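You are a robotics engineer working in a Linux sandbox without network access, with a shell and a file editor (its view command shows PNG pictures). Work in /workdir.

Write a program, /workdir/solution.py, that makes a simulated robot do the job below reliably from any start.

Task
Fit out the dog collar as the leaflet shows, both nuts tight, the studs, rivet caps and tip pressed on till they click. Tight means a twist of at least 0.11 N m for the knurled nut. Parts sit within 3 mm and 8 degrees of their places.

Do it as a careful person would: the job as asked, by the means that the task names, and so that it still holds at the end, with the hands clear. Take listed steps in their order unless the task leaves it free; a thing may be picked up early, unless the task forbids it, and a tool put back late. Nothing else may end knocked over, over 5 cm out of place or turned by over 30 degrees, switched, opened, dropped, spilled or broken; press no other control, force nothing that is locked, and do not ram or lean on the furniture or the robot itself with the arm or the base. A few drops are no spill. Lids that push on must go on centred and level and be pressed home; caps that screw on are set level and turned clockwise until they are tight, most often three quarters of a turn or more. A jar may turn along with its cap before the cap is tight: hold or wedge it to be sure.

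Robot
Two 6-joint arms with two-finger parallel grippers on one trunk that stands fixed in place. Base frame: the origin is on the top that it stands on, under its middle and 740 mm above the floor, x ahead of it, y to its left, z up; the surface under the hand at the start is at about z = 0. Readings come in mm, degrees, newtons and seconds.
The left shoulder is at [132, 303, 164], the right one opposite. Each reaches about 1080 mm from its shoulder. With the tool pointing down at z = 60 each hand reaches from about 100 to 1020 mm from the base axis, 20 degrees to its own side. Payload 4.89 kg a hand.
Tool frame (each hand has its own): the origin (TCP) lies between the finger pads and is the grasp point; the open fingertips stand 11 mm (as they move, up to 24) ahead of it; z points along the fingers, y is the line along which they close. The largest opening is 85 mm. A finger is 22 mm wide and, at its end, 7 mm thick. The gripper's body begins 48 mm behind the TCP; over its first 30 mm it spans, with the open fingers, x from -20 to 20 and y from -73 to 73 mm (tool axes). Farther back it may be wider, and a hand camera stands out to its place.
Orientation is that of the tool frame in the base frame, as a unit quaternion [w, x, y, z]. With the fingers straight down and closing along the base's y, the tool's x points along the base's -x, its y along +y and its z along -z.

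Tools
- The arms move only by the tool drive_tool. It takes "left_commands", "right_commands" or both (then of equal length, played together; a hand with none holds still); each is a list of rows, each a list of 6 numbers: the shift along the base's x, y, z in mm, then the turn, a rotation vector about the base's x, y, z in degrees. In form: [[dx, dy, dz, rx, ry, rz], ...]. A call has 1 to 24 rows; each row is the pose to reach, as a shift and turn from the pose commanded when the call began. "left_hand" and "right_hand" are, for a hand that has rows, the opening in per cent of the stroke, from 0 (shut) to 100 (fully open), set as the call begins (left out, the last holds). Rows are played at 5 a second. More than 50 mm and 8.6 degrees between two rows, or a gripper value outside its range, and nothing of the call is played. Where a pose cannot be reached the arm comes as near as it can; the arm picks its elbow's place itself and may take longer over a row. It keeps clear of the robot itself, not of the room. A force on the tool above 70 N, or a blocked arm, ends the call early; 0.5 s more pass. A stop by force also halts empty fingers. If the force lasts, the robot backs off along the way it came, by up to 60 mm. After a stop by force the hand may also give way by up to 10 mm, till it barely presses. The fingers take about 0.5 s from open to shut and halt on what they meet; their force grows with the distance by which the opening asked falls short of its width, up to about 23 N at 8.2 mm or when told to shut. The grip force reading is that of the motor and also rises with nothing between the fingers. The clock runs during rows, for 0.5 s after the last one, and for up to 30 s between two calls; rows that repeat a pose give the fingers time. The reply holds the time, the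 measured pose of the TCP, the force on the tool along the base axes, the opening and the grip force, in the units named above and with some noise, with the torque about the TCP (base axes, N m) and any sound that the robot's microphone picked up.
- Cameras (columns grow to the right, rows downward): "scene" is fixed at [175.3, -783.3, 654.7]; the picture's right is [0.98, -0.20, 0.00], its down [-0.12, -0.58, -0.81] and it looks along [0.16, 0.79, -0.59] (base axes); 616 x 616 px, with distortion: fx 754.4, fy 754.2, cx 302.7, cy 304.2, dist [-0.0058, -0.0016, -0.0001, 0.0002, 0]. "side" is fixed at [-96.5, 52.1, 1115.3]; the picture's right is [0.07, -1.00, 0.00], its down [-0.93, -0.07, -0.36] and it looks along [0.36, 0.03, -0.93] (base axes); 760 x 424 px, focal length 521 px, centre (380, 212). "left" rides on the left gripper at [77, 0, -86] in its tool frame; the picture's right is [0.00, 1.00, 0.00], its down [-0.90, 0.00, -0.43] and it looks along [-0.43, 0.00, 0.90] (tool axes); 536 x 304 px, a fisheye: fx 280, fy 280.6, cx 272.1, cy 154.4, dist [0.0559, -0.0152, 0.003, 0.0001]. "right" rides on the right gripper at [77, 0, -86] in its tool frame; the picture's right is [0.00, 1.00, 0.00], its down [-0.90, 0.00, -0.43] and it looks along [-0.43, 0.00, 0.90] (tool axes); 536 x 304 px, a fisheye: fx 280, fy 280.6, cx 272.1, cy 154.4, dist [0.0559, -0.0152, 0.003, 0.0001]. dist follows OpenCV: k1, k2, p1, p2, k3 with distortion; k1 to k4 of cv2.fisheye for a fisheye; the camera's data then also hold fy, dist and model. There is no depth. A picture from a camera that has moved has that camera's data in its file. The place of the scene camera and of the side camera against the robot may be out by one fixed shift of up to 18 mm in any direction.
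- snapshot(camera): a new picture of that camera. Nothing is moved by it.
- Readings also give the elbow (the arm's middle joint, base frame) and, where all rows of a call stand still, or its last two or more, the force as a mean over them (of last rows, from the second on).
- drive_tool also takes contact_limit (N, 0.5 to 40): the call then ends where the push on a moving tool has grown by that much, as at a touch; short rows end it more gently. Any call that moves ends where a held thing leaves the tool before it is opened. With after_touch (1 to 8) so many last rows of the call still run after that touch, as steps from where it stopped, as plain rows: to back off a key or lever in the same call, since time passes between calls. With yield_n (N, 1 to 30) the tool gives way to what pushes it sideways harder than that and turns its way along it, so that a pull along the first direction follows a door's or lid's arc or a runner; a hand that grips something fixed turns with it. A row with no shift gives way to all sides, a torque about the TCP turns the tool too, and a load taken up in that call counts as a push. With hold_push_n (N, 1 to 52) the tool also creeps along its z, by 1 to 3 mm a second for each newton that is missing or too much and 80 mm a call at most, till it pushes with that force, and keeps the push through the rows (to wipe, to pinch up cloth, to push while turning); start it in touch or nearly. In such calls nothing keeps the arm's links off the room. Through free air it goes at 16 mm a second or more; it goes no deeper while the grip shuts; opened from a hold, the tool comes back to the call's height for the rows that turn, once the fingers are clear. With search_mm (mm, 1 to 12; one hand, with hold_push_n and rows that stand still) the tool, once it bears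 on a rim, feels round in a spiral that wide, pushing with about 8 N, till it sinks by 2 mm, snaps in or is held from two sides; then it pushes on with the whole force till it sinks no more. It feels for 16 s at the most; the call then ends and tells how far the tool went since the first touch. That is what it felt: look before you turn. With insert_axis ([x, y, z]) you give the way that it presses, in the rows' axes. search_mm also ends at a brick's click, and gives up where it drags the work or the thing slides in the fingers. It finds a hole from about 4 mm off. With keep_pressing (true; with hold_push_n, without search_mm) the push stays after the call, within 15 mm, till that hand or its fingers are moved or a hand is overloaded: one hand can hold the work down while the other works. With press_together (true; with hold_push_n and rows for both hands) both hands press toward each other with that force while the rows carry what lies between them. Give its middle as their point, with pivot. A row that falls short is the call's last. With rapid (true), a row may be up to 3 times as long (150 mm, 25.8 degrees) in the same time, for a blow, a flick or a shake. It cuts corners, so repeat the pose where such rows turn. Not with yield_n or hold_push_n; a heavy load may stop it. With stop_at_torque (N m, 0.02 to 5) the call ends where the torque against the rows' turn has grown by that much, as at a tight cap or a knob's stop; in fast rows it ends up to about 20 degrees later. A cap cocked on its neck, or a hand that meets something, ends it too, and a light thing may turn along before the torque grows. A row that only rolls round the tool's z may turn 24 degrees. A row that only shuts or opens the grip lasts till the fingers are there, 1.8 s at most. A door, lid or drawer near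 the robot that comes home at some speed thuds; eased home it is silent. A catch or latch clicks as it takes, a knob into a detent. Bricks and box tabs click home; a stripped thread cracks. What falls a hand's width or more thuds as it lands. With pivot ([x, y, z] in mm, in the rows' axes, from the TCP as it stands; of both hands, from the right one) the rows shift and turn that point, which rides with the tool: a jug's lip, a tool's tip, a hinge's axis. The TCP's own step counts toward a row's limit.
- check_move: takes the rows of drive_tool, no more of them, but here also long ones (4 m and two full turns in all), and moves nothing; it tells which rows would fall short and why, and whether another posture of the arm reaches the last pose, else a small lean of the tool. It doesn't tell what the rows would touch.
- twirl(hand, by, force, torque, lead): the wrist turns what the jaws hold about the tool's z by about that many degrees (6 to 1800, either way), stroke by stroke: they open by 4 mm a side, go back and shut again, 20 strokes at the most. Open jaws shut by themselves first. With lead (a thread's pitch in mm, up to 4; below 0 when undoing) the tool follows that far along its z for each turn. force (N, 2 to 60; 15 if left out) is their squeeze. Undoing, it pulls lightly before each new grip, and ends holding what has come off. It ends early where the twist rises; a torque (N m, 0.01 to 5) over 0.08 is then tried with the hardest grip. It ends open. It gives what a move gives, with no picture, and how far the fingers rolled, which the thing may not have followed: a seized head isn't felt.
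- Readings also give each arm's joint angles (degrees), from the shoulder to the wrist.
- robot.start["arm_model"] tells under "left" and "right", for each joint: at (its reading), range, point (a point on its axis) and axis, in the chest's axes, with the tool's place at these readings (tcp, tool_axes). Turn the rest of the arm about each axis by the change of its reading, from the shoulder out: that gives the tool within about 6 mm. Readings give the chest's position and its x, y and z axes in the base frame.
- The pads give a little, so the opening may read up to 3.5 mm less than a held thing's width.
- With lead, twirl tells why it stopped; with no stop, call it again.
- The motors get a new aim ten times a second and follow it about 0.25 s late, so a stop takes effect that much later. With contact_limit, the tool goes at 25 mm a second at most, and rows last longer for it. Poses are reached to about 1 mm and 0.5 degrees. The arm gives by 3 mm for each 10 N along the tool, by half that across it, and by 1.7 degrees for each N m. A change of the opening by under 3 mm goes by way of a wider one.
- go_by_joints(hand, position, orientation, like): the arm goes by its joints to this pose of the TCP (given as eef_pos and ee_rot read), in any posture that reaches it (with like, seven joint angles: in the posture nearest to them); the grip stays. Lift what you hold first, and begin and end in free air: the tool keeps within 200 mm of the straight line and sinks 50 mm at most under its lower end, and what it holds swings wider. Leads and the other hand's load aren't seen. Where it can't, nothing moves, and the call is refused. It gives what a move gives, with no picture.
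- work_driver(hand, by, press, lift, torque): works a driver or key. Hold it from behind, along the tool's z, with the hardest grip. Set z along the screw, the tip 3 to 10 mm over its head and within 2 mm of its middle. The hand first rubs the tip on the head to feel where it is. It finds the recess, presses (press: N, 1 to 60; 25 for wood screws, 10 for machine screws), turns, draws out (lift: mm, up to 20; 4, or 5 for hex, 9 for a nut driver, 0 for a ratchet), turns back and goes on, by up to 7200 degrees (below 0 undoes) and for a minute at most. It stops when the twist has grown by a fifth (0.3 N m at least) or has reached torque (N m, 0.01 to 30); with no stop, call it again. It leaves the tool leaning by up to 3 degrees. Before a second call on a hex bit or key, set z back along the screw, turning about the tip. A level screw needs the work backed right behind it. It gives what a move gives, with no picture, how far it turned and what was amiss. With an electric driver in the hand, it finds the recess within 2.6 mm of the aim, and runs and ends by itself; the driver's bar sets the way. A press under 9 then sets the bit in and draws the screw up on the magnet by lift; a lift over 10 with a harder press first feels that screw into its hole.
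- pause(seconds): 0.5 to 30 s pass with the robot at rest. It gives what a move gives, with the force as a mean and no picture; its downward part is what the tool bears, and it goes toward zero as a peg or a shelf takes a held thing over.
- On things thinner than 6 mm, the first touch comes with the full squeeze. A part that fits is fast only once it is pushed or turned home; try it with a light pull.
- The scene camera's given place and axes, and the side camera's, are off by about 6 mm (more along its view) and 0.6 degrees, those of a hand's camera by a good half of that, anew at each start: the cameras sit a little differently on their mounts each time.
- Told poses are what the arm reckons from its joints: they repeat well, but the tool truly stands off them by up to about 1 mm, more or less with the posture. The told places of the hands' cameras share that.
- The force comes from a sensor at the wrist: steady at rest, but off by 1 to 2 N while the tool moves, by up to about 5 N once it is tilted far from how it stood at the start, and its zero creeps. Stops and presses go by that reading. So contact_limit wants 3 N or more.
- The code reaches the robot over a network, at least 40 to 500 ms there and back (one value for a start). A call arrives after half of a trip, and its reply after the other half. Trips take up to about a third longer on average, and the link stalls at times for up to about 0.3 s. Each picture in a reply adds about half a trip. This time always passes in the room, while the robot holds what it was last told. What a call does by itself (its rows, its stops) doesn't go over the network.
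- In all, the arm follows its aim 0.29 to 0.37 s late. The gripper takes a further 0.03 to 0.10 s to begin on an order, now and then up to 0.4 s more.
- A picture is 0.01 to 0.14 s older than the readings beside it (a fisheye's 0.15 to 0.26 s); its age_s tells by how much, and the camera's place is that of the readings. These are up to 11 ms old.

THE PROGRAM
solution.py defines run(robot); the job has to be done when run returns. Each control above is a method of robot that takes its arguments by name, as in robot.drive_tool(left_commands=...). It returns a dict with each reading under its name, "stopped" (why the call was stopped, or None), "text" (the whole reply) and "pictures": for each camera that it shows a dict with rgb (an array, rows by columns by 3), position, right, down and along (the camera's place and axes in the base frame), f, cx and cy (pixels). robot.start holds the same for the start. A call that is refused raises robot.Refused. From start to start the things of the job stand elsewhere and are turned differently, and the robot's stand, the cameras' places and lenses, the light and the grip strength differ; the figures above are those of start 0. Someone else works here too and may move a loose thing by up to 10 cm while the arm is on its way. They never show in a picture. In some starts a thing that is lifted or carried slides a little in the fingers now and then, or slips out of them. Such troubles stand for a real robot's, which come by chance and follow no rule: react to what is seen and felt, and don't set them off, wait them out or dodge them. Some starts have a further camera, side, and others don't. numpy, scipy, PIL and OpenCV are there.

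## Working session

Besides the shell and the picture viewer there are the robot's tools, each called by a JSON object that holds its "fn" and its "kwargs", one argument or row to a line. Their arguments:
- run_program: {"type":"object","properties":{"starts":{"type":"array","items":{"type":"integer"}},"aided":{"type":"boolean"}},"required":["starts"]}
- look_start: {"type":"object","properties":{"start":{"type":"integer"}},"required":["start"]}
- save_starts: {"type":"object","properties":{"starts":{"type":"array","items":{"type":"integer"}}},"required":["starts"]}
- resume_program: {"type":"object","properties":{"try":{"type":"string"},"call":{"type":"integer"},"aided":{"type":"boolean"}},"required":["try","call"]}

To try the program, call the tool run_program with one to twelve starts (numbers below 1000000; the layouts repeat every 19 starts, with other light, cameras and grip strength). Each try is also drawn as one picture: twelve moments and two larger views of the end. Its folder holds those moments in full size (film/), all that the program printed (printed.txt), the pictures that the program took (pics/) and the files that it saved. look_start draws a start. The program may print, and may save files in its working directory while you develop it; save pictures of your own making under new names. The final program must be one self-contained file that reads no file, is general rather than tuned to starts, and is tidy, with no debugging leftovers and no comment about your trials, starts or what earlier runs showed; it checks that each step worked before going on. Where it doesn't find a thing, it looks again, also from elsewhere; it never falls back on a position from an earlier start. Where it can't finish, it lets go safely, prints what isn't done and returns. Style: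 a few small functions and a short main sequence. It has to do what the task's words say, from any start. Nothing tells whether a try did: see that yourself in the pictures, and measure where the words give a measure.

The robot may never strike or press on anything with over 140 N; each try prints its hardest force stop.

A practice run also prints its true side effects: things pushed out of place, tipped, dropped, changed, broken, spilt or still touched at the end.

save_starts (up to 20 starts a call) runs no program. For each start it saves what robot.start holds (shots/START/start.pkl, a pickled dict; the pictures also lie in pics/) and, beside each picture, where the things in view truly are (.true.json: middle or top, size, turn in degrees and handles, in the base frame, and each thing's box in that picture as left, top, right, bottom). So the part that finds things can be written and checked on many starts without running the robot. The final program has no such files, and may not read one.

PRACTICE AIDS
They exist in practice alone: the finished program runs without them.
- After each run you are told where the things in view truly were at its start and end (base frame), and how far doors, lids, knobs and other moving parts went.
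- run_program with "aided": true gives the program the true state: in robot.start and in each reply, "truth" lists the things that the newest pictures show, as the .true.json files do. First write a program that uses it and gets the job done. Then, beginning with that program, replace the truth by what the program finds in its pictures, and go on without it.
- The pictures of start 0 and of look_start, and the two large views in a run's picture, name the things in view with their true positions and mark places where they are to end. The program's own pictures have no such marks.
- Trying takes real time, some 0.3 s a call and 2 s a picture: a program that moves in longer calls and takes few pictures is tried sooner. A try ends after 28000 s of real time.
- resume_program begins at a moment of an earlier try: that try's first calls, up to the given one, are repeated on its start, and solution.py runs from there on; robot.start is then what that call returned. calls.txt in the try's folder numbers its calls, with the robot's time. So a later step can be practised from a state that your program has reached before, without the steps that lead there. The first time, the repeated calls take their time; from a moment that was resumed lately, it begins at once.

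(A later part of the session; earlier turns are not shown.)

```bash
cd /workdir && ls && wc -l vision.py motion.py job.py debug.py && cat final.sh build.sh
```

```text
__pycache__
ba.pkl
ba.py
ba2.pkl
base.py
bench.py
build.sh
cam.py
data.py
debug.py
dr.sh
drops.py
drops2.py
e1.py
e2.py
e3.py
e4.py
e5.py
e6.py
ed.py
exp1.py
exp2.py
explore1.py
explore10.py
explore2.py
explore3.py
explore4.py
explore5.py
explore6.py
explore7.py
explore8.py
explore9.py
fail.py
final.sh
final_latest.py
flips.py
flipt.py
job.py
job_v1.py
job_v2.py
job_v3.py
job_v4.py
job_v5.py
job_v6.py
job_v7.py
job_v8.py
job_v9.py
lean_dev.py
lean_fn.py
lean_neg.py
misses.py
mknov.py
mkpairs.py
mkset.py
mktips.py
motion.py
motion_v2.py
motion_v3.py
motion_v4.py
motion_v6.py
motion_v7.py
motion_v8.py
mounts.pkl
moved.py
only.py
pairs.pkl
pics
post.pkl
rec.py
ringtrace.py
runs
seq.py
set.pkl
set_lying.pkl
set_nov.pkl
shapefit.py
shots
slips.py
sol_drops2.py
solution.py
st.sh
start0
story.py
summ.py
t1.py
t2.py
t3.py
t4.py
t5.py
t6.py
t7.py
t8.py
t_cal.py
t_cam.py
t_close.py
t_close2.py
t_close3.py
t_empty.py
t_find.py
t_gl.py
t_held.py
t_id.py
t_lay.py
t_mem.py
t_nov.py
t_nov2.py
t_nov3.py
t_parts.py
t_room.py
t_show.py
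t_show2.py
t_strap.py
t_strap2.py
t_survey.py
t_w.py
t_wire.py
t_wire2.py
tile.py
tipR.npy
tip_dev.py
tips.pkl
tray.py
v
vision.py
vision_v2.py
vision_v3.py
vision_v4.py
vision_v5.py
vision_v6.py
vision_v7.py
vision_v8.py
vision_v9.py
vt.py
  428 vision.py
  106 motion.py
  764 job.py
   44 debug.py
 1342 total
#!/bin/sh
# final build: no dev lines
cd /workdir
grep -v '# dev' job.py > /tmp/job_final.py
./build.sh vision.py motion.py /tmp/job_final.py && cp solution.py final_latest.py
python3 -m pyflakes solution.py 2>/dev/null; grep -n "note(\|true(\|dropped(" solution.py
#!/bin/sh
# usage: build.sh parts...  -> solution.py
for f in "$@"; do cat $f; echo; echo; done | cat -s | python3 -c "
import sys,re
s=sys.stdin.read()
s=re.sub(r'\n\n(?=(def |class |@dataclass))', '\n\n\n', s)
open('/workdir/solution.py','w').write(s.rstrip()+'\n')"
python3 -m py_compile /workdir/solution.py && wc -l /workdir/solution.py
```

```bash
cd /workdir && cat job.py | head -520
```

```text
STEPS = [(BUCKLE, -239, 17), (RING, -129, 17), (TAB, -183, 21.5), (NUT, -205, 32), (NUT, -161, 32),
         (PLATE, 30, 17), (CAP, -2, 20), (CAP, 62, 20), (TEAL, -95, 17), (CONE, -63, 17), (RED, -31, 17),
         (RED, 91, 17), (CONE, 123, 17), (TEAL, 155, 17), (TIP, 250, 17)]
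LOOKOUTS = np.array([(390, 330, 250, 0, 5), (390, 100, 250, 0, 5), (390, -150, 250, 0, 5), (390, -400, 250, 0, 5),
                     (330, -520, 250, 0, 45), (330, -310, 250, 0, 45), (320, -110, 250, 0, 42),
                     (320, 100, 250, 0, 42), (320, 300, 250, 0, 42)], float)
# Heights that a part may lie at, and how far from the strap's middle line:
# the table, the floor of the parts rest, its blocks or the jig, the strap.
FLOORS = {0: (34, np.inf), 5: (34, np.inf), 13: (14, np.inf), 19: (0, 26)}
COLUMNS = ((0, 0), (60, 420), (60, -420))
PLAN = np.dstack(np.meshgrid(np.arange(0.0, 640, 2), np.arange(-640.0, 640, 2), 3.0))
CARRY = 72.0
YAWS = (-115, 145)
THREAD = 0.8
TIGHT = 0.12
ATTEMPTS = 14
SURE = 10.0


def apart(pose, other):
    return np.hypot(pose[0] - other[0], pose[1] - other[1])


def lift(z):
    return np.array([0, 0, z, 0, 0])


def spin(degrees):
    return np.array([0, 0, 0, degrees, 0])


@dataclass(eq=False)
class Lead:
    """A place where a part was seen."""
    score: float
    kind: Kind
    pose: np.ndarray


@dataclass
class Hold:
    """How a part sits in the hand."""
    kind: Kind
    width: float
    offset: np.ndarray  # its origin in the tool frame
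    turn: float         # its yaw less the tool's
    level: float        # the tool's pitch at which it is level, or as near to that as the hand can lean
    tumbled: bool

    def tool_pose(self, origin, yaw, lean=0.0):
        pitch = self.level + lean * np.cos(np.radians(self.turn))
        return np.r_[origin[:3] - attitude(yaw, pitch) @ self.offset, yaw, pitch]


class Bench:
    """The hand at work, the strap with what is fitted to it, and what was seen on the table."""

    def __init__(self, hand):
        self.hand, self.attempt, self.tries = hand, 0, 0
        self.strap, self.model = np.array([390.0, 0, 0, -90, 0]), list(STRAP)
        self.surveyed, self.bare, self.rests = [], None, []
        self.leads, self.tried, self.missed = [], [], []

    def route(self, pose):
        """A way over the table in front of the jig that keeps away from the leaflet and the robot's columns."""
        start, end = (backed(p, max(CARRY - p[2], 0) / np.cos(np.radians(p[4]))) for p in (self.hand.aim, pose))
        beside = max(min(start[1], end[1]) - self.hand.base[1], 0)
        near = max(240, self.hand.base[0] + np.sqrt(max(265 ** 2 - beside ** 2, 0)))
        far = max(near, self.strap[0] - 60 * (abs(start[1] - end[1]) > 100))
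        lane = [np.r_[np.clip(p[0], near, far), p[1:]] for p in (start, end)]
        return [start, *(lane if apart(start, end) > 60 else []), end, pose]

    def go(self, pose, width=None):
        """Move to the pose; low down behind the strap, where the leaflet stands, the hand feels its way."""
        *way, over, pose = self.route(pose)
        if over[0] > self.strap[0] + 50 and over[2] < 200:
            stopped = self.hand.glide(way, width) or self.hand.glide([over, pose], contact_limit=10)
        else:
            stopped = self.hand.glide([*way, over, pose], width)
        if stopped or np.linalg.norm((self.hand.pose - pose)[:3]) > 8:
            raise Mishap(stopped or "the arm fell short")

    def look_from(self, pose, width=None):
        self.go(pose, width)
        return self.hand.look()

    def unfitted(self, view):
        """The view without the smaller parts that are fitted, so that none is taken for a loose one."""
        for solid in self.model[len(STRAP):]:
            if np.ptp(solid, axis=0).max() < 50:
                view.hide(place(solid, self.strap))
        return view

    @property
    def variation(self):
        """0, 1 or -1: further tries look and approach from other sides."""
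        return (self.tries + 1) % 3 - 1

    def along(self, pose):
        """The place in the strap's own frame."""
        return (pose[..., :3] - self.strap[:3]) @ frame(self.strap[3])

    def floors(self, pose):
        """The heights that a part may lie at in this place."""
        u, v, _ = self.along(pose)
        return [z for z, (inner, outer) in FLOORS.items() if inner <= np.hypot(max(abs(u) - 250, 0), v) < outer]

    def on_strap(self, pose):
        return min(self.floors(pose)) > 15

    def lowest(self, pose, grasp):
        """How low the fingertips may go for a part at this place without taking the strap or its pad as well."""
        return (22 if -228 < self.along(grasp)[0] < -138 else 17.5) if self.on_strap(pose) else -5

    def misses(self, pose):
        """The tool poses at which the fingers have failed to get the part at this place."""
        return [grasp for part, grasp in self.missed if apart(part, pose) < 20]

    def settled(self, kind, pose):
        """Whether the part seems to lie level, on the table or on its rest."""
        floor = pose[2] - kind.stand
        return not self.misses(pose) and (floor == 0 or floor == kind.floor and self.along(pose)[1] < -65)

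    def spot(self, u, z, strap=None):
        strap = self.strap if strap is None else strap
        return np.r_[place(np.array([u, 0, z]), strap), strap[3], 0]

    def strap_in(self, view, kind, part):
        """The strap's pose in a close view that also shows this part."""
        view.hide(place(np.vstack(kind.solids), part))
        strap, share = align([view], self.model, self.strap, [1.5, 1.5, 1, 0.2, 0.1])
        note("STRAP", share, (strap - self.strap))  # dev
        return strap if share > 0.4 else self.strap


def find_strap(view):
    """The strap's rough pose in a picture from high up, and how well the picture bears it out."""
    fits = [align([view], STRAP, pose * (1, 1, 0, 1, 1), [20, 20, 10, 3, 0], (6, 4, 3, 2))
            for _, pose in sightings([view], [view.focus], 350, JIG, 12)]
    pose, share = max(fits, key=lambda fit: fit[1])
    return np.r_[pose[:2], 0, nearest(pose[3], 0), 0], share


def calibrate(bench, far):
    """Fit the strap's place and the camera's mount to far views and to near views from three sides."""
    near = [bench.look_from(np.r_[bench.spot(-150, CARRY)[:3], yaw, 0]) for yaw in (0, -90, 90)]
    mount, spread, fits = bench.hand.camera.mount, [8, 8, 0, 1, 0], []
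    rough, _ = align(far + near[:1], STRAP, bench.strap, spread, (6, 4, 3), [0, 0, 6, 0.4, 0.4, 0.4])
    first = mount.copy()
    for shift in product((0, -7, 7), repeat=2):
        mount[:] = first + np.r_[shift, 0, 0, 0, 0]
        guess = rough + np.r_[near[0].told_axes[:2, :2] @ shift, 0, 0, 0]
        fits.append((*align(near, STRAP, guess, spread, (12, 9, 7, 5, 3, 2), [4, 4, 3, 0.2, 0.2, 0.2]), mount.copy()))
    strap, share, mount[:] = max(fits, key=lambda fit: fit[1])
    bench.strap, _ = align(far + near, STRAP, strap, spread, (3, 2, 1.5, 1.5), [4, 4, 6, 0.4, 0.4, 0.4])
    note("CALIB", bench.strap, share, mount)  # dev
    return share > 0.57


def identify(views, middles, reach, kinds, floor=None):
    """Leads for parts of these kinds; of several at one place only the best is kept."""
    leads = []
    for kind in kinds:
        found = sightings(views, middles, reach, kind, kind.stand + (kind.floor if floor is None else floor))
        for score, pose in found:
            again = [other for other, where in found if apart(pose, where) < 5][1:] or [0.5 * score]
            leads.append(Lead(0.7 * score + 0.3 * again[0] if len(views) > 1 else score, kind, pose))
    kept = []
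    for lead in sorted(leads, key=lambda lead: -lead.score):
        if all(apart(lead.pose, other.pose) > max(lead.kind.radius, other.kind.radius, 12) * 0.8 for other in kept):
            kept.append(lead)
    return kept


def lookalikes(kind):
    return [other for other in PARTS if abs(other.radius - kind.radius) < 5]


def guises(kind):
    """What a part may be taken for: a stone that has tumbled shows mostly steel."""
    return [kind, CONE] if kind in STONES else [kind]


def allowed(bench, pose, was_bare):
    """Whether a part of this job may be sought at this place: not on the robot, the other job or the leaflet."""
    (u, v, _), x, y = bench.along(pose), PLAN[..., 0], PLAN[..., 1]
    way = (x > bench.strap[0] + 50) & (x < pose[0] + 10) & (abs(y - pose[1]) < 40)
    behind_cards = v > 230 or np.sum(bench.bare[way] < 0) > 500
    on_robot = min(apart(pose, column) for column in COLUMNS) < 70
    return not (behind_cards or on_robot) and (was_bare or -440 < u < 600)


def remember(bench, lead):
    """Keep a lead, unless there is a better one of its kind at that place."""
    same = [old for old in bench.leads if old.kind is lead.kind and np.linalg.norm((old.pose - lead.pose)[:3]) < 4.9]
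    bench.leads = [old for old in bench.leads if old not in same] + [max(same + [lead], key=lambda lead: lead.score)]


def note_parts(bench, views, kinds):
    """Remember the parts that the views show where this job's parts are laid out."""
    for lead in identify(views, [view.focus for view in views], 270, kinds):
        u, v, _ = bench.along(lead.pose)
        misplaced = abs(u) < 315 and abs(v) < 40 or v > 40 and lead.kind.floor
        if lead.score > lead.kind.least and not misplaced and allowed(bench, lead.pose, False):
            remember(bench, lead)


def bare_table(view):
    """For each place of the plan, a value over 0 if the view shows bare table there."""
    return view.sample(view.free * (view.materials["table"] - 0.4), view.project(PLAN))


def survey(bench):
    """Find the strap, calibrate the camera on it and look over the table for the parts."""
    for y in (20, -200, 220):
        bench.hand.camera.mount[:] = 0
        high = bench.look_from(np.array([390, y, HIGH, 0, 10]), 85)
        bench.strap, share = find_strap(high)
        if share > 0.66:
            views = [bench.look_from(pose) for pose in LOOKOUTS]
            if calibrate(bench, [high] + views[:4]):
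                bench.surveyed, bench.bare = list(zip(LOOKOUTS, views)), sum(map(bare_table, views))
                note_parts(bench, views, PARTS)
                bench.rests = [lead for lead in bench.leads if lead.kind.floor]
                for lead in [l for l in bench.leads if l.score > l.kind.least]: note("LEAD", lead.kind.name, lead.score, lead.pose, true(lead.pose))  # dev
                return
    raise Mishap("the strap was not found")


def note_changes(bench, kind, view, earlier):
    """Remember where a part of this kind may have come to lie since the survey."""
    view.keep_changes(earlier)
    for floor in FLOORS:
        for score, pose in sightings([view], [view.focus], 300, kind, floor + kind.stand, 3):
            bare = bench.bare[apart(PLAN.T, pose).T < 8] > 0
            was_bare = bare.all() and pose[0] > 0
            possible = was_bare or floor in bench.floors(pose) and bench.along(pose)[1] < 55
            if score > 0.12 and possible and (not was_bare if floor else bare.any()) and allowed(bench, pose, was_bare):
                remember(bench, Lead(score, kind, pose))
    note("AGAIN", [f"{l.score:.2f} {l.pose[:3].round()}" for l in sorted(bench.leads, key=lambda l: -l.score) if l.kind is kind][:4])  # dev


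def leads_for(bench, kind):
    """Yield places to try for a part. One that is lost is sought near its last place, among the changes, then anew."""
    def remembered(least, last=None):
        def worth(lead):
            tries = sum(apart(lead.pose, guess) < 15 for guess in bench.tried)
            return lead.score / (1 + tries) * (1 if last is None or apart(lead.pose, last) < 120 else 0.4)

        while leads := [lead for lead in bench.leads if lead.kind is kind and worth(lead) > least]:
            best = max(leads, key=worth)
            bench.leads = [lead for lead in bench.leads if lead is not best]
            bench.tried.append(best.pose)
            yield best.pose

    def look_round(shift, last):
        for lookout, earlier in sorted(bench.surveyed, key=lambda pair: apart(last, pair[1].focus)):
            with suppress(Mishap):
                bench.go(lookout + (0, shift, 0, 0, 0), 85)
            view = bench.unfitted(bench.hand.look())
            if shift:
                note_parts(bench, [view], lookalikes(kind))
            elif apart(view.eye, earlier.eye) < 6:
                fresh = bare_table(view)
                note_changes(bench, kind, view, earlier)
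                bench.bare = np.where(fresh > 0.3, np.maximum(fresh, bench.bare), bench.bare)
            yield from remembered(kind.least + 0.08, None if shift else last)
        yield from islice(remembered(0, last), 8)

    if not bench.attempt:
        yield from islice(remembered(kind.least), 1)
    yield from remembered(1)
    last_place = bench.hand.aim
    yield from look_round(0, last_place)
    yield from look_round(70 * bench.variation or -35, last_place)


def locate(view, kind, guess):
    """The pose of a part that lies the right way up much as guessed, and how well the view bears it out."""
    yaws = list(guess[3] + np.arange(-12, 13, 2)) if kind.period else None
    score, pose = sightings([view], [guess], 12, kind, guess[2], 1, yaws)[0]
    if kind.colour == "wire":
        return pose, score
    fits = [align([view], kind.solids, pose + np.r_[shift * view.tool_axes[:2, 0], 0, 0, 0],
                  [2, 2, 0, 4 * bool(kind.period), 0]) for shift in (0, -3, 3)]
    return max(fits, key=lambda fit: fit[1])


def recognise(bench, view, kind, guess):
    """The rough pose of the thing near the guess, unless it looks more like another part."""
    floor = guess[2] - kind.stand
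    rivals = guises(kind) if floor > 10 and not kind.period else lookalikes(kind)
    for lead in identify([view], [guess], 20 if kind.period else 12, rivals, floor):
        if lead.kind in guises(kind) and lead.score > lead.kind.least / 2:
            pose, share = locate(view, lead.kind, lead.pose)
            note("LOCATE", kind.name, share, pose, true(pose))  # dev
            return pose
    raise Mishap(f"no {kind.name} is there")


def size_up(bench, view, kind, guess):
    """The pose of a flat part that may lie anyhow near the guess, from this view and one more from beside it."""
    hand = bench.hand
    inward = hand.axes[:, 1] * np.sign(((330, -100, 0) - hand.aim[:3]) @ hand.axes[:, 1])
    hand.glide([hand.aim + np.r_[70 * inward, 0, 0]], contact_limit=10)
    score, pose = leaning([view, bench.unfitted(hand.look())], kind, guess)
    note("LEANING", kind.name, score, pose, true(pose))  # dev
    if score < (0.58 if kind.colour == "wire" else 0.35):
        raise Mishap(f"no {kind.name} is there")
    pose[3] = nearest(pose[3], 0)
    level = [np.r_[pose[:2], floor + kind.stand, pose[3], kind.lean] for floor in (0, kind.floor)]
    return next((other for other in level if mismatch(kind, pose, other) < 4.5), pose)


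def examine(view, kind, rough):
    """The part's exact pose from close up; the pitch of a round part that has tumbled is its tilt."""
    if kind.period:
        pose, share = locate(view, kind, rough)
        found = share > (0.28 if kind.colour == "wire" else 0.36) and apart(rough, pose) < 6
    else:
        _, middle = max((sightings([view], [rough], 12, guise, rough[2], 1)[0] for guise in guises(kind)), key=lambda seen: seen[0])
        score, share, pose = max(postures(view, kind, middle, (0, 90, 118, 140, 180)), key=lambda fit: fit[0])
        least, off = (0.44, 6) if tumbled(pose) else (0.36, 2.5)
        is_cone = tumbled(pose) and kind in STONES and max(fit[0] for fit in postures(view, CONE, middle, (0,))) > score
        found = share > least and apart(rough, pose) < off and not is_cone
    note("LOCATE", kind.name, share, pose, true(pose))  # dev
    if not found:
        raise Mishap(f"no {kind.name} is there")
    return pose


def tip_side(view, rough):
    """The rough pose of the tip, or a tumbled one if it lies on the table upside down."""
    upright, share = locate(view, TIP, np.r_[rough[:2], TIP.stand, rough[3], TIP.lean])
    fits = [align([view], TIP_UPSIDE_DOWN, np.r_[upright[:2] + shift * view.tool_axes[:2, 0], 0, upright[3], 0], [2, 2, 0, 4, 3])
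            for shift in (0, -2, 2)]
    pose, flipped = max(fits, key=lambda fit: fit[1])
    note("SIDE", share, flipped, pose, true(pose))  # dev
    return np.r_[pose[:3], pose[3] + 180, 180] if flipped > max(share - 0.07, 0.47) else rough


def tumbled(pose):
    return pose[4] >= 90


@dataclass
class Grip:
    """A way to take a part."""
    yaw: float                # for a flat part, counted from its own
    width: float
    aside: float = 0.0        # how far the fingers stand off their spot, along the tool's x
    tilt: float = 0.0
    shift: tuple = (0, 0, 0)  # of that spot from the usual one
    righting: float = 0.0     # the tilt at which a tumbled part is let go to right it

    def pose(self, kind, part):
        """The tool pose for it; tilted fingers take the part near their lower corner."""
        part = part if kind.period else np.r_[part[:3], 0, 0]
        yaw, pitch = part[3] + self.yaw, self.tilt + kind.lean * np.cos(np.radians(self.yaw))
        axes = attitude(yaw, pitch)
        corner = np.sign(self.tilt) * max(0, 10 - 1.3 / np.tan(np.radians(abs(self.tilt) + 1e-3)))
        sides = place(mirrored((self.aside, self.width / 2)) @ frame(self.yaw)[:, :2].T + kind.grip + self.shift, part)
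        tips = np.r_[sides[:, :2].mean(0), sides[:, 2].min()] + corner * axes[:, 0]
        floor = 0 if kind.period else part[2]
        tips[2] = max(tips[2], floor + (0.9 if self.tilt else 0.3) + 11 * abs(axes[2, 0]))
        return np.r_[tips - finger_length(self.width) * axes[:, 2], yaw, pitch]

    @property
    def pinches(self):
        """Whether it takes a single bar of wire."""
        return self.width < 10

    def suits(self, kind):
        """Whether the part can be seated as it is held."""
        return kind.snaps and not kind.period or not (self.tilt or self.aside or self.width != kind.width)


# For flat parts that do not lie free: by one bar of the wire, near one end, or from any side.
SPARE_GRIPS = {BUCKLE: [*(Grip(yaw, width, aside) for yaw, width in ((0, 44), (90, 38.6)) for aside in (15, -15)),
                        *(Grip(0, 4.3, shift=(0, y, 0)) for y in (0, 19.7, -19.7))],
               RING: [*(Grip(0, 44, aside) for aside in (10, -10)), *(Grip(90, 34.6, aside, shift=(6, 0, 0)) for aside in (0, 8, -8)),
                      Grip(90, 4.3, shift=(-9.2, 0, 0)), Grip(90, 8.1, shift=(19.2, 0, 0))],
               TAB: [Grip(0, TAB.width, aside) for aside in (20, -20, 40, -40)],
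               PLATE: [Grip(0, PLATE.width, aside) for aside in (17, -17, 34, -34)],
               TIP: [Grip(yaw, 42, aside, shift=(4, 0, 0)) for yaw in range(0, 180, 30) for aside in (0, 9, -9)]}


def relief(bench, view, kind, pose, cells):
    """How high things stand in the cells of a plan round the part: the jig, the parts rest and whatever shows."""
    taken = np.where(view.free, 1 - view.materials["table"], 0.3).astype(np.float32)
    own = view.project(place(np.vstack(kind.solids) * (1.25, 1.25, 1.1), pose))
    cv2.fillConvexPoly(taken, np.int32(own[hull(own)]), 0)
    off_jig = (abs(bench.along(cells)[..., :2]) > (285, 48)).any(2)
    heights = np.float32(cells[..., 2] * off_jig * (view.sample(taken, view.project(cells)) > 0.5))
    solids = [place(solid, bench.strap) for solid in bench.model]
    for rest in bench.rests:
        still_there = PARTS.index(rest.kind) > PARTS.index(kind)
        solids.append(place(rest.kind.solids[0] if still_there else np.clip(rest.kind.solids[0], (-35, -9, 0), (35, 9, 0)), rest.pose))
    for solid in sorted(solids, key=lambda solid: solid[:, 2].max()):
        cv2.fillConvexPoly(heights, np.int32(np.round((solid - cells[0, 0])[hull(solid[:, :2]), :2])), solid[:, 2].max())
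    return heights


def crowding(bench, view, kind, pose):
    """A function that tells what share of the room that the fingers need at a tool pose is taken."""
    cells = np.dstack([*np.meshgrid(*(pose[:2, None] + np.arange(-80, 80))), np.full((160, 160), 5)])
    heights = relief(bench, view, kind, pose, cells)

    def share(grasp, width):
        x, y = np.meshgrid(np.linspace(-13, 13, 15), np.linspace(2, MARGIN / 2 + 11, 10) + width / 2)
        tips = np.dstack([np.r_[x, x], np.r_[y, -y], np.full((20, 15), finger_length(width))])
        points = tips @ attitude(*grasp[3:]).T + grasp[:3]
        under = view.sample(heights, (points - cells[0, 0])[..., :2])
        taken = 0.1 * (under > 2) + 0.9 * ramp(under - points[..., 2].min(), 0, 4)
        return np.average(taken, weights=np.minimum(14 - abs(tips[..., 0]), 5))
    return share


def grips(kind, pose, tilts):
    """The grips for a part within the wrist's range; round ones may also be taken off their middle."""
    if kind.period:
        options = [replace(grip, yaw=grip.yaw + turn, tilt=tilt) for grip in [Grip(0, kind.width), *SPARE_GRIPS[kind]]
                   for turn in range(-720, 361, 180) for tilt in tilts]
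        righting = [Grip(turn, kind.width, 0, -22, righting=78) for turn in range(-900, 541, 360)]
    else:
        ways = [(0, tilt) for tilt in tilts] + [(aside, 0) for aside in (4, -4, 7, -7)]
        options = [Grip(yaw, kind.width + 8 * tumbled(pose), *way) for yaw in range(-105, YAWS[1], 15) for way in ways]
        turns = range(-540, 541, 30 if pose[4] == 180 else 360)
        righting = [Grip(pose[3] + turn, kind.width, 0, tilt, righting=52) for turn in turns for tilt in (-25, 0, 15)]
    if tumbled(pose) and len(tilts) > 1:
        options += righting
    return [grip for grip in options if YAWS[0] <= grip.yaw + pose[3] * bool(kind.period) <= YAWS[1]]


def plan_grip(bench, kind, pose, view=None):
    """The simplest grip that the arm reaches, that the camera can watch and that leaves room for the fingers."""
    hand, behind, settled = bench.hand, pose[0] > bench.strap[0], bench.settled(kind, pose)
    room = crowding(bench, view, kind, pose) if view and not (settled and pose[2] > kind.stand) else lambda *_: 0

    def cost(grip):
        upright = replace(grip, tilt=0).pose(kind, pose)
        askew = 0.1 * abs(upright[3] - 30 * bench.variation) if behind else 0.02 * abs(upright[3] - 75 * bench.variation)
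        failed = sum(apart(old, upright) < 6 and abs(nearest(old[3] - upright[3], 0, 180)) < 20 for old in bench.misses(pose))
        unusual = grip.width if kind.colour == "wire" and not settled else (60 if kind.period else 40) * (grip.width != kind.width)
        return 300 * room(upright, grip.width) + (150 if kind.period else 50) * failed + askew + grip.tilt + abs(grip.aside) + unusual

    options = grips(kind, pose, (0,) if behind else (0, 15, 25, 35, 45))
    for grip in sorted((grip for grip in options if not (grip.pinches and bench.on_strap(pose))), key=cost):
        grasp = grip.pose(kind, pose)
        eye = backed(grasp, 95)[:3] + attitude(*grasp[3:]) @ hand.camera.place
        way = bench.route(backed(grasp, 95)) + [backed(grasp, -12), grasp + lift(15), backed(grasp + lift(15), 45)]
        if apart(backed(grasp, 260), hand.base) > 225 and apart(eye, COLUMNS[0]) > 90 and hand.reaches(way):
            note("PLAN", grasp, f"w{grip.width} a{grip.aside} t{grip.tilt} cost", cost(grip))  # dev
            return grip
    raise Mishap(f"the {kind.name} is out of reach")


def approach(bench, kind, guess):
    """Bring the open fingers over the part near the guess, looking twice; returns its pose and a grip for it."""
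    hand = bench.hand
    hand.grip(kind.width + MARGIN)
    view = bench.unfitted(bench.look_from(backed(plan_grip(bench, kind, guess).pose(kind, guess), 95)))
    rough = (size_up if kind.period and bench.tries else recognise)(bench, view, kind, guess)
    grip = plan_grip(bench, kind, rough, view)
    bench.go(backed(grip.pose(kind, rough), 95), grip.width + MARGIN)
    if hand.glide([backed(grip.pose(kind, rough), 28)], mm=5, contact_limit=8):
        raise Mishap("something is in the way")
    pose = tip_side(hand.look(), rough) if kind is TIP and bench.attempt else rough
    if not kind.period or bench.settled(kind, pose) and not grip.pinches:
        pose = examine(hand.look(), kind, rough)
    if tumbled(pose):
        grip = plan_grip(bench, kind, pose, view)
        bench.go(backed(grip.pose(kind, pose), 40), grip.width + MARGIN)
    return pose, grip


def find(bench, kind):
    """Try one place after another till the fingers stand over a part of this kind."""
    for bench.tries, guess in enumerate(islice(leads_for(bench, kind), 16), bench.attempt):
        try:  # dev
            return approach(bench, kind, guess)  # dev
        except Mishap as mishap:  # dev
            note("PICK FAILED", mishap, guess)  # dev
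            continue  # dev
        with suppress(Mishap):
            return approach(bench, kind, guess)
    raise Mishap(f"no {kind.name} was found")


def hold_of(hand, kind, pose, grip):
    """How the part sits in this grip; leaning the hand can right a tumbled one whose top faces the camera."""
    grasp = grip.pose(kind, pose)
    offset = (pose[:3] + (0, 0, 7 * tumbled(pose)) - hand.pose[:3]) @ hand.axes
    offset[1] = (pose[:3] - grasp[:3]) @ attitude(*grasp[3:])[:, 1]
    turn = nearest(pose[3] - grasp[3], 0) if kind.period or tumbled(pose) else 0
    if grip.righting:
        return Hold(kind, grip.width, offset, 180, grip.righting, True)
    return Hold(kind, grip.width, offset, turn, grip.tilt, tumbled(pose))


def pick(bench, kind, pose, grip):
    """Take up the part under the hand; tells whether it can be seated in that grip."""
    hand, grasp, settled = bench.hand, grip.pose(kind, pose), bench.settled(kind, pose)
    way = [backed(grasp, 24), backed(grasp, 4), grasp]
    if kind.period and (not settled or pose[2] == 0 or kind is TIP and grip.width != kind.width):
        way[-1] = raised(grasp + lift(-5), finger_length(grip.width) + bench.lowest(pose, grasp))
    touched = hand.glide(way, mm=4, contact_limit=5)
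    hindered = hand.pose[2] > max(grasp[2], way[-1][2]) + 2
    if touched:
        hand.glide([hand.aim + lift(finger_length(grip.width) - finger_length(hand.width))])  # fingers lengthen as they shut
    if touched or not hindered:
        hand.grip(max(grip.width - 14, 0) if kind.period else 0)
        hand.hold = hold_of(hand, kind, pose, grip)
        exact = -3.5 < hand.width - grip.width < 1.5 and not hindered and not tumbled(pose)
        held = max(grip.width - 10, 0.4) < hand.width < grip.width + 8 if kind.period else hand.width > 7
        if held and not hand.glide([hand.aim + lift(15)], mm=5, contact_limit=8):
            bench.leads, bench.missed = [lead for lead in bench.leads if apart(lead.pose, pose) > kind.radius + 5], []
            return exact and settled and grip.suits(kind)
        hand.let_go()
    if touched and kind in (TAB, PLATE) and not bench.on_strap(pose):
```

```bash
cd /workdir && sed -n 520,800p job.py
```

```text
    if touched and kind in (TAB, PLATE) and not bench.on_strap(pose):
        pose = drag_clear(bench, kind, pose)
    worth_another_try = len(bench.misses(pose)) < (4 if kind.period else bool(touched))
    bench.missed.append((pose, grasp))
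    bench.leads.append(Lead(SURE if worth_another_try else 0.25, kind, np.r_[pose[:4], kind.lean]))
    raise Mishap(f"the {kind.name} was missed")


def open_table(bench):
    """For each place of the plan, how far the bare table reaches round it."""
    bare = bench.bare > 0
    for lead in bench.leads:
        bare &= (apart(PLAN.T, lead.pose).T > 8) | (lead.score < lead.kind.least)
    return 2 * cv2.distanceTransform(np.uint8(bare), cv2.DIST_L2, 5)


def drag_clear(bench, kind, pose):
    """Draw a long part that the fingers cannot get round to where the table is more open; returns its new pose."""
    on_rest = pose[2] > 3 and bench.along(pose)[1] < -65
    hand, lengths, ways = bench.hand, np.arange(0, 36 if on_rest else 200, 4)[:, None], circle(1)
    paths = pose[:2] + lengths[..., None] * (ways @ frame(pose[3])[:2, :2].T)
    room = cv2.remap(open_table(bench), np.float32(paths - PLAN[0, 0, :2]) / 2, None, cv2.INTER_LINEAR)
    sideways, side = abs(ways[:, 1]), np.sign(pose[0] - bench.strap[0])
    passable = ((room > room[0] - 3) | (sideways < 0.1)) & (paths[..., 0] > min(pose[0] - 1, 130))
    passable &= (side * (paths[..., 0] - bench.strap[0]) > 10) & (paths[..., 0] < max(pose[0] + 10, bench.strap[0] + 60))
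    worth = np.minimum(room, 40) * np.cumprod(passable, axis=0) - 0.05 * lengths * (1 + 2 * sideways)
    goal = paths[8:].reshape(-1, 2)[worth[8:].argmax()]
    top = np.r_[pose[:2], finger_length(0), hand.aim[3], 0]
    bench.go(top + lift(36))
    hand.grip(0)
    lower(hand, top, 0, 3)
    hand.glide([np.r_[goal, hand.aim[2:]]], mm=4, hold_push_n=4, contact_limit=12)
    hand.glide([hand.aim + lift(25)], mm=10)
    note("DRAGGED", pose, goal, hand.aim)  # dev
    return np.r_[hand.aim[:2], kind.stand, pose[3:]]


def free_places(bench, hold):
    """Yield places for the held part on the bare table in front of the strap, roomy ones near the hand first."""
    kind, x, y = hold.kind, PLAN[..., 0], PLAN[..., 1]
    room = open_table(bench) * (x > 160) * (x < bench.strap[0]) * (np.hypot(x, y) > 185)
    room *= (abs(y) < 330) & (np.hypot(x - 60, abs(y) - 420) > 280)
    needed = max(kind.radius + 10, kind.width / 2 + 24, 50 * hold.tumbled)
    worth = np.minimum(room, needed) - 0.02 * apart(PLAN.T, bench.hand.aim).T
    worth -= 4 * sum(apart(PLAN.T, guess).T < 35 for guess in bench.tried)
    for _ in range(20):
        spot = PLAN.reshape(-1, 3)[worth.argmax(), :2]
        note("ROOM", room.ravel()[worth.argmax()], spot)  # dev
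        yield spot
        worth[apart(PLAN.T, spot).T < 35] = -np.inf


def put_down(bench):
    """Set the held part where it is easily taken up; one that stays tumbled is turned for righting it next."""
    hand, hold, kind = bench.hand, bench.hand.hold, bench.hand.hold.kind
    stays_tumbled = hold.tumbled and hold.level < 50
    yaw = np.clip(nearest(180 - hold.turn, 15), *YAWS) if stays_tumbled else 50 * hold.tumbled
    for spot in free_places(bench, hold):
        part = np.r_[spot, kind.stand, yaw + hold.turn, kind.lean]
        pose = hold.tool_pose(part + lift(7 * hold.tumbled), yaw, kind.lean)
        with suppress(Mishap):
            next_grip = plan_grip(bench, kind, np.r_[spot, 0, part[3], 140] if stays_tumbled else part)
            if (next_grip.righting if stays_tumbled else next_grip.suits(kind)) and hand.reaches(bench.route(pose)):
                break
    bench.go(pose + lift(22))
    depth = 2 if hold.tumbled else 12
    if lower(hand, pose, depth, 3) > 4:
        lower(hand, pose, depth, 3)
    hand.let_go()
    bench.leads.append(Lead(SURE, kind, part))


def held_pose(view, hold, yaw, slack):
    """Where the picture shows the held part, unless it has slid too far in the fingers."""
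    kind, loose = hold.kind, bool(hold.kind.period)
    due = np.r_[view.tcp + view.tool_axes @ hold.offset, yaw + hold.turn, 0]
    fits = [align([view], kind.solids, due + np.r_[shift * view.tool_axes[:, 0], 0, 0], [1.5, 1.5, 0, loose, 3 * loose])
            for shift in (0, 2.5, -2.5, 5)]
    pose, share = max(fits, key=lambda fit: fit[1] - 0.05 * apart(fit[0], due))
    note("HELD", kind.name, "fit", share, (pose - due)[:3] @ view.tool_axes, pose[4], [f[1] for f in fits], due, true(due))  # dev
    if share < 0.3 or apart(pose, due) > 1.8 + slack or abs(pose[4]) > 4 + slack:
        raise Mishap(f"the {kind.name} has slid in the fingers")
    return (pose + due) / 2


def aim_at_seat(bench, u, z):
    """Carry the part over its seat; returns the tool pose that seats it, from one picture of both."""
    hold, kind = bench.hand.hold, bench.hand.hold.kind
    yaw = YAWS[1] - 10 if kind is NUT else 90
    if kind.period:
        yaw = nearest(bench.strap[3] - hold.turn, np.clip(bench.hand.aim[3], -10, 10), kind.period)
    view = bench.look_from(hold.tool_pose(bench.spot(u, 42), yaw))
    part = held_pose(view, hold, yaw, 0.3 * bench.attempt)
    return np.r_[view.tcp + (bench.spot(u, z, bench.strap_in(view, kind, part)) - part)[:3], yaw, hold.level]


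def lower(hand, pose, depth, force):
    """Go down to this depth under the pose or till the part bears; returns how high over the pose that is."""
    hand.glide([pose + lift(-depth)], mm=1.3, contact_limit=force)
    note("LOWERED", force, hand.pose - pose, hand.clicked)  # dev
    return hand.pose[2] - pose[2]


def regrip(hand, pose):
    hand.grip(NUT.width + 8)
    hand.glide([np.r_[hand.aim[:3], pose[3:]], pose], degrees=23)
    hand.grip(0)


def wring(hand, pose):
    """Twist the nut slowly, and on while the fingers slip; tells whether the twist got high enough."""
    regrip(hand, pose)
    reached = hand.glide([hand.aim - spin(120)], degrees=6, stop_at_torque=TIGHT)
    note("WRING", bool(reached), hand.pose[3] - pose[3], true(hand.pose))  # dev
    hand.glide([hand.aim - spin(50)], degrees=6)
    return reached


def tighten(hand):
    """Turn the nut down stroke by stroke; tells whether it got tight."""
    top = hand.aim
    for stroke in range(16):
        pose = top + lift(-THREAD * min(stroke * 250 / 360, 6))
        if stroke:
            regrip(hand, pose)
        stopped = hand.glide([hand.aim - spin(250)], degrees=23, stop_at_torque=0.13)
        note("STROKE", stroke, bool(stopped), true(hand.pose))  # dev
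        if (stopped or stroke >= 8) and wring(hand, pose) and wring(hand, pose):
            return True
    print("A nut does not show the twist that is asked for.")
    return False


def press_on_top(hand, kind, seat, force):
    """Press the part home with the shut fingers."""
    pose = np.r_[seat[:3], hand.aim[3], 0] + lift(np.vstack(kind.solids)[:, 2].max() + finger_length(0))
    hand.glide([pose + lift(12)], mm=10)
    hand.grip(0)
    lower(hand, pose, force / 2, force)
    hand.glide([pose + lift(12)], mm=6)


def slip_on(hand, kind, pose):
    """Lower the part and, where it catches, feel round for its seat; tells whether it went on."""
    if lower(hand, pose, 1.5, 4) < 3 or (caught := lower(hand, pose, 1.5, 4)) < 3:
        return True
    if kind.colour != "wire":
        hand.glide([hand.aim], hold_push_n=14 if kind is TIP else 8, search_mm=2.5)
        note("SEARCHED", hand.pose - pose, hand.clicked)  # dev
    left = hand.pose[2] - pose[2]
    return hand.clicked or left < 3.5 or kind is TIP and left < caught - 1.3


def seat(bench, u, z):
    """Set the held part on its seat and let go; tells whether it has clicked home or is screwed tight."""
    hand, kind = bench.hand, bench.hand.hold.kind
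    pose = aim_at_seat(bench, u, z)
    hand.clicked = False
    hand.glide([np.r_[pose[:2], hand.aim[2], pose[3:]], pose + lift(min(12, 40 - z))], mm=4)
    if not slip_on(hand, kind, pose):
        raise Mishap(f"the {kind.name} does not go on")
    if kind.snaps and not hand.clicked:
        lower(hand, pose, 5, 11)
    tight = kind is NUT and tighten(hand)
    hand.let_go()
    for force in (22, 35):
        if kind.snaps and not hand.clicked:
            press_on_top(hand, kind, bench.spot(u, z), force)
    return hand.clicked if kind.snaps else tight


def inspect(bench, kind, u, z, fast):
    """Tell from a picture whether a part that is not fast lies in its place; if so, add it to the strap's model."""
    view = bench.look_from(backed(bench.hand.aim, 28))
    due = bench.spot(u, z - 6 * THREAD * (kind is NUT))
    if kind.colour == "wire":
        pose, share = locate(view, kind, due)
    else:
        pose, share = align([view], kind.solids, due, [1.5, 1.5, 0, 2 * bool(kind.period), 0], (4, 3, 2, 1.5))
    due = bench.spot(u, due[2], bench.strap_in(view, kind, pose))
    note("SEATED", kind.name, fast, share, (pose - due)[[0, 1, 3]], due, true(due))  # dev
    placed = share > 0.4 and apart(pose, due) < (1.5 if kind is NUT else 2.5) and abs(pose[3] - due[3]) < 7
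    if not fast and not placed:
        bench.leads.append(Lead(SURE, kind, np.r_[pose[:2], z, pose[3:]]))
        return False
    if kind.snaps and not fast:
        print(f"The {kind.name} is in its place, but no click was heard.")
    bench.model += [place(solid, np.r_[bench.along(pose), pose[3] - bench.strap[3], 0]) for solid in kind.solids]
    return True


def try_fitting(bench, kind, u, z):
    """Find a part and seat it, unless it has fallen into its place; the tab does not show there and is felt for."""
    hand, due = bench.hand, bench.spot(u, z)
    if hand.hold:
        put_down(bench)
    if kind is TAB and apart(hand.pose, due) < 15 and not bench.misses(due):
        pose, grip = due, plan_grip(bench, kind, due)
        bench.go(backed(grip.pose(kind, pose), 28), grip.width + MARGIN)
    else:
        pose, grip = find(bench, kind)
        if kind.period and not kind.snaps and mismatch(kind, pose, due) < 6 and inspect(bench, kind, u, z, False):
            return True
    return pick(bench, kind, pose, grip) and inspect(bench, kind, u, z, seat(bench, u, z))


def fit(bench, kind, u, z):
    """Fit a part, with further attempts where that goes wrong."""
    bench.tried, bench.missed = [], []
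    for bench.attempt in range(ATTEMPTS):
        note("=====", kind.name, u)  # dev
        try:  # dev
            if try_fitting(bench, kind, u, z): return  # dev
            continue  # dev
        except Mishap as mishap:  # dev
            note("MISHAP", mishap)  # dev
            if "slipped" in str(mishap): dropped(bench, kind)  # dev
            continue  # dev
        with suppress(Mishap):
            if try_fitting(bench, kind, u, z):
                return
    raise Mishap(f"the {kind.name} could not be fitted")


def withdraw(bench):
    """Set down what is still held and take the hand clear."""
    with suppress(Mishap):
        if bench.hand.hold:
            put_down(bench)
    with suppress(Mishap):
        bench.go(np.array([330, 0, 250, 0, 0.0]))


def run(robot):
    bench, todo = Bench(Hand(robot, "right")), list(STEPS)
    try:
        Hand(robot, "left").park()
        bench.hand.glide([raised(bench.hand.aim, HIGH)])
        survey(bench)
        while todo:
            fit(bench, *todo[0])
            del todo[0]
    except (Mishap, robot.Refused) as trouble:
        print(f"Stopped: {trouble}. Not fitted:", ", ".join(kind.name for kind, *_ in todo))
    withdraw(bench)
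```

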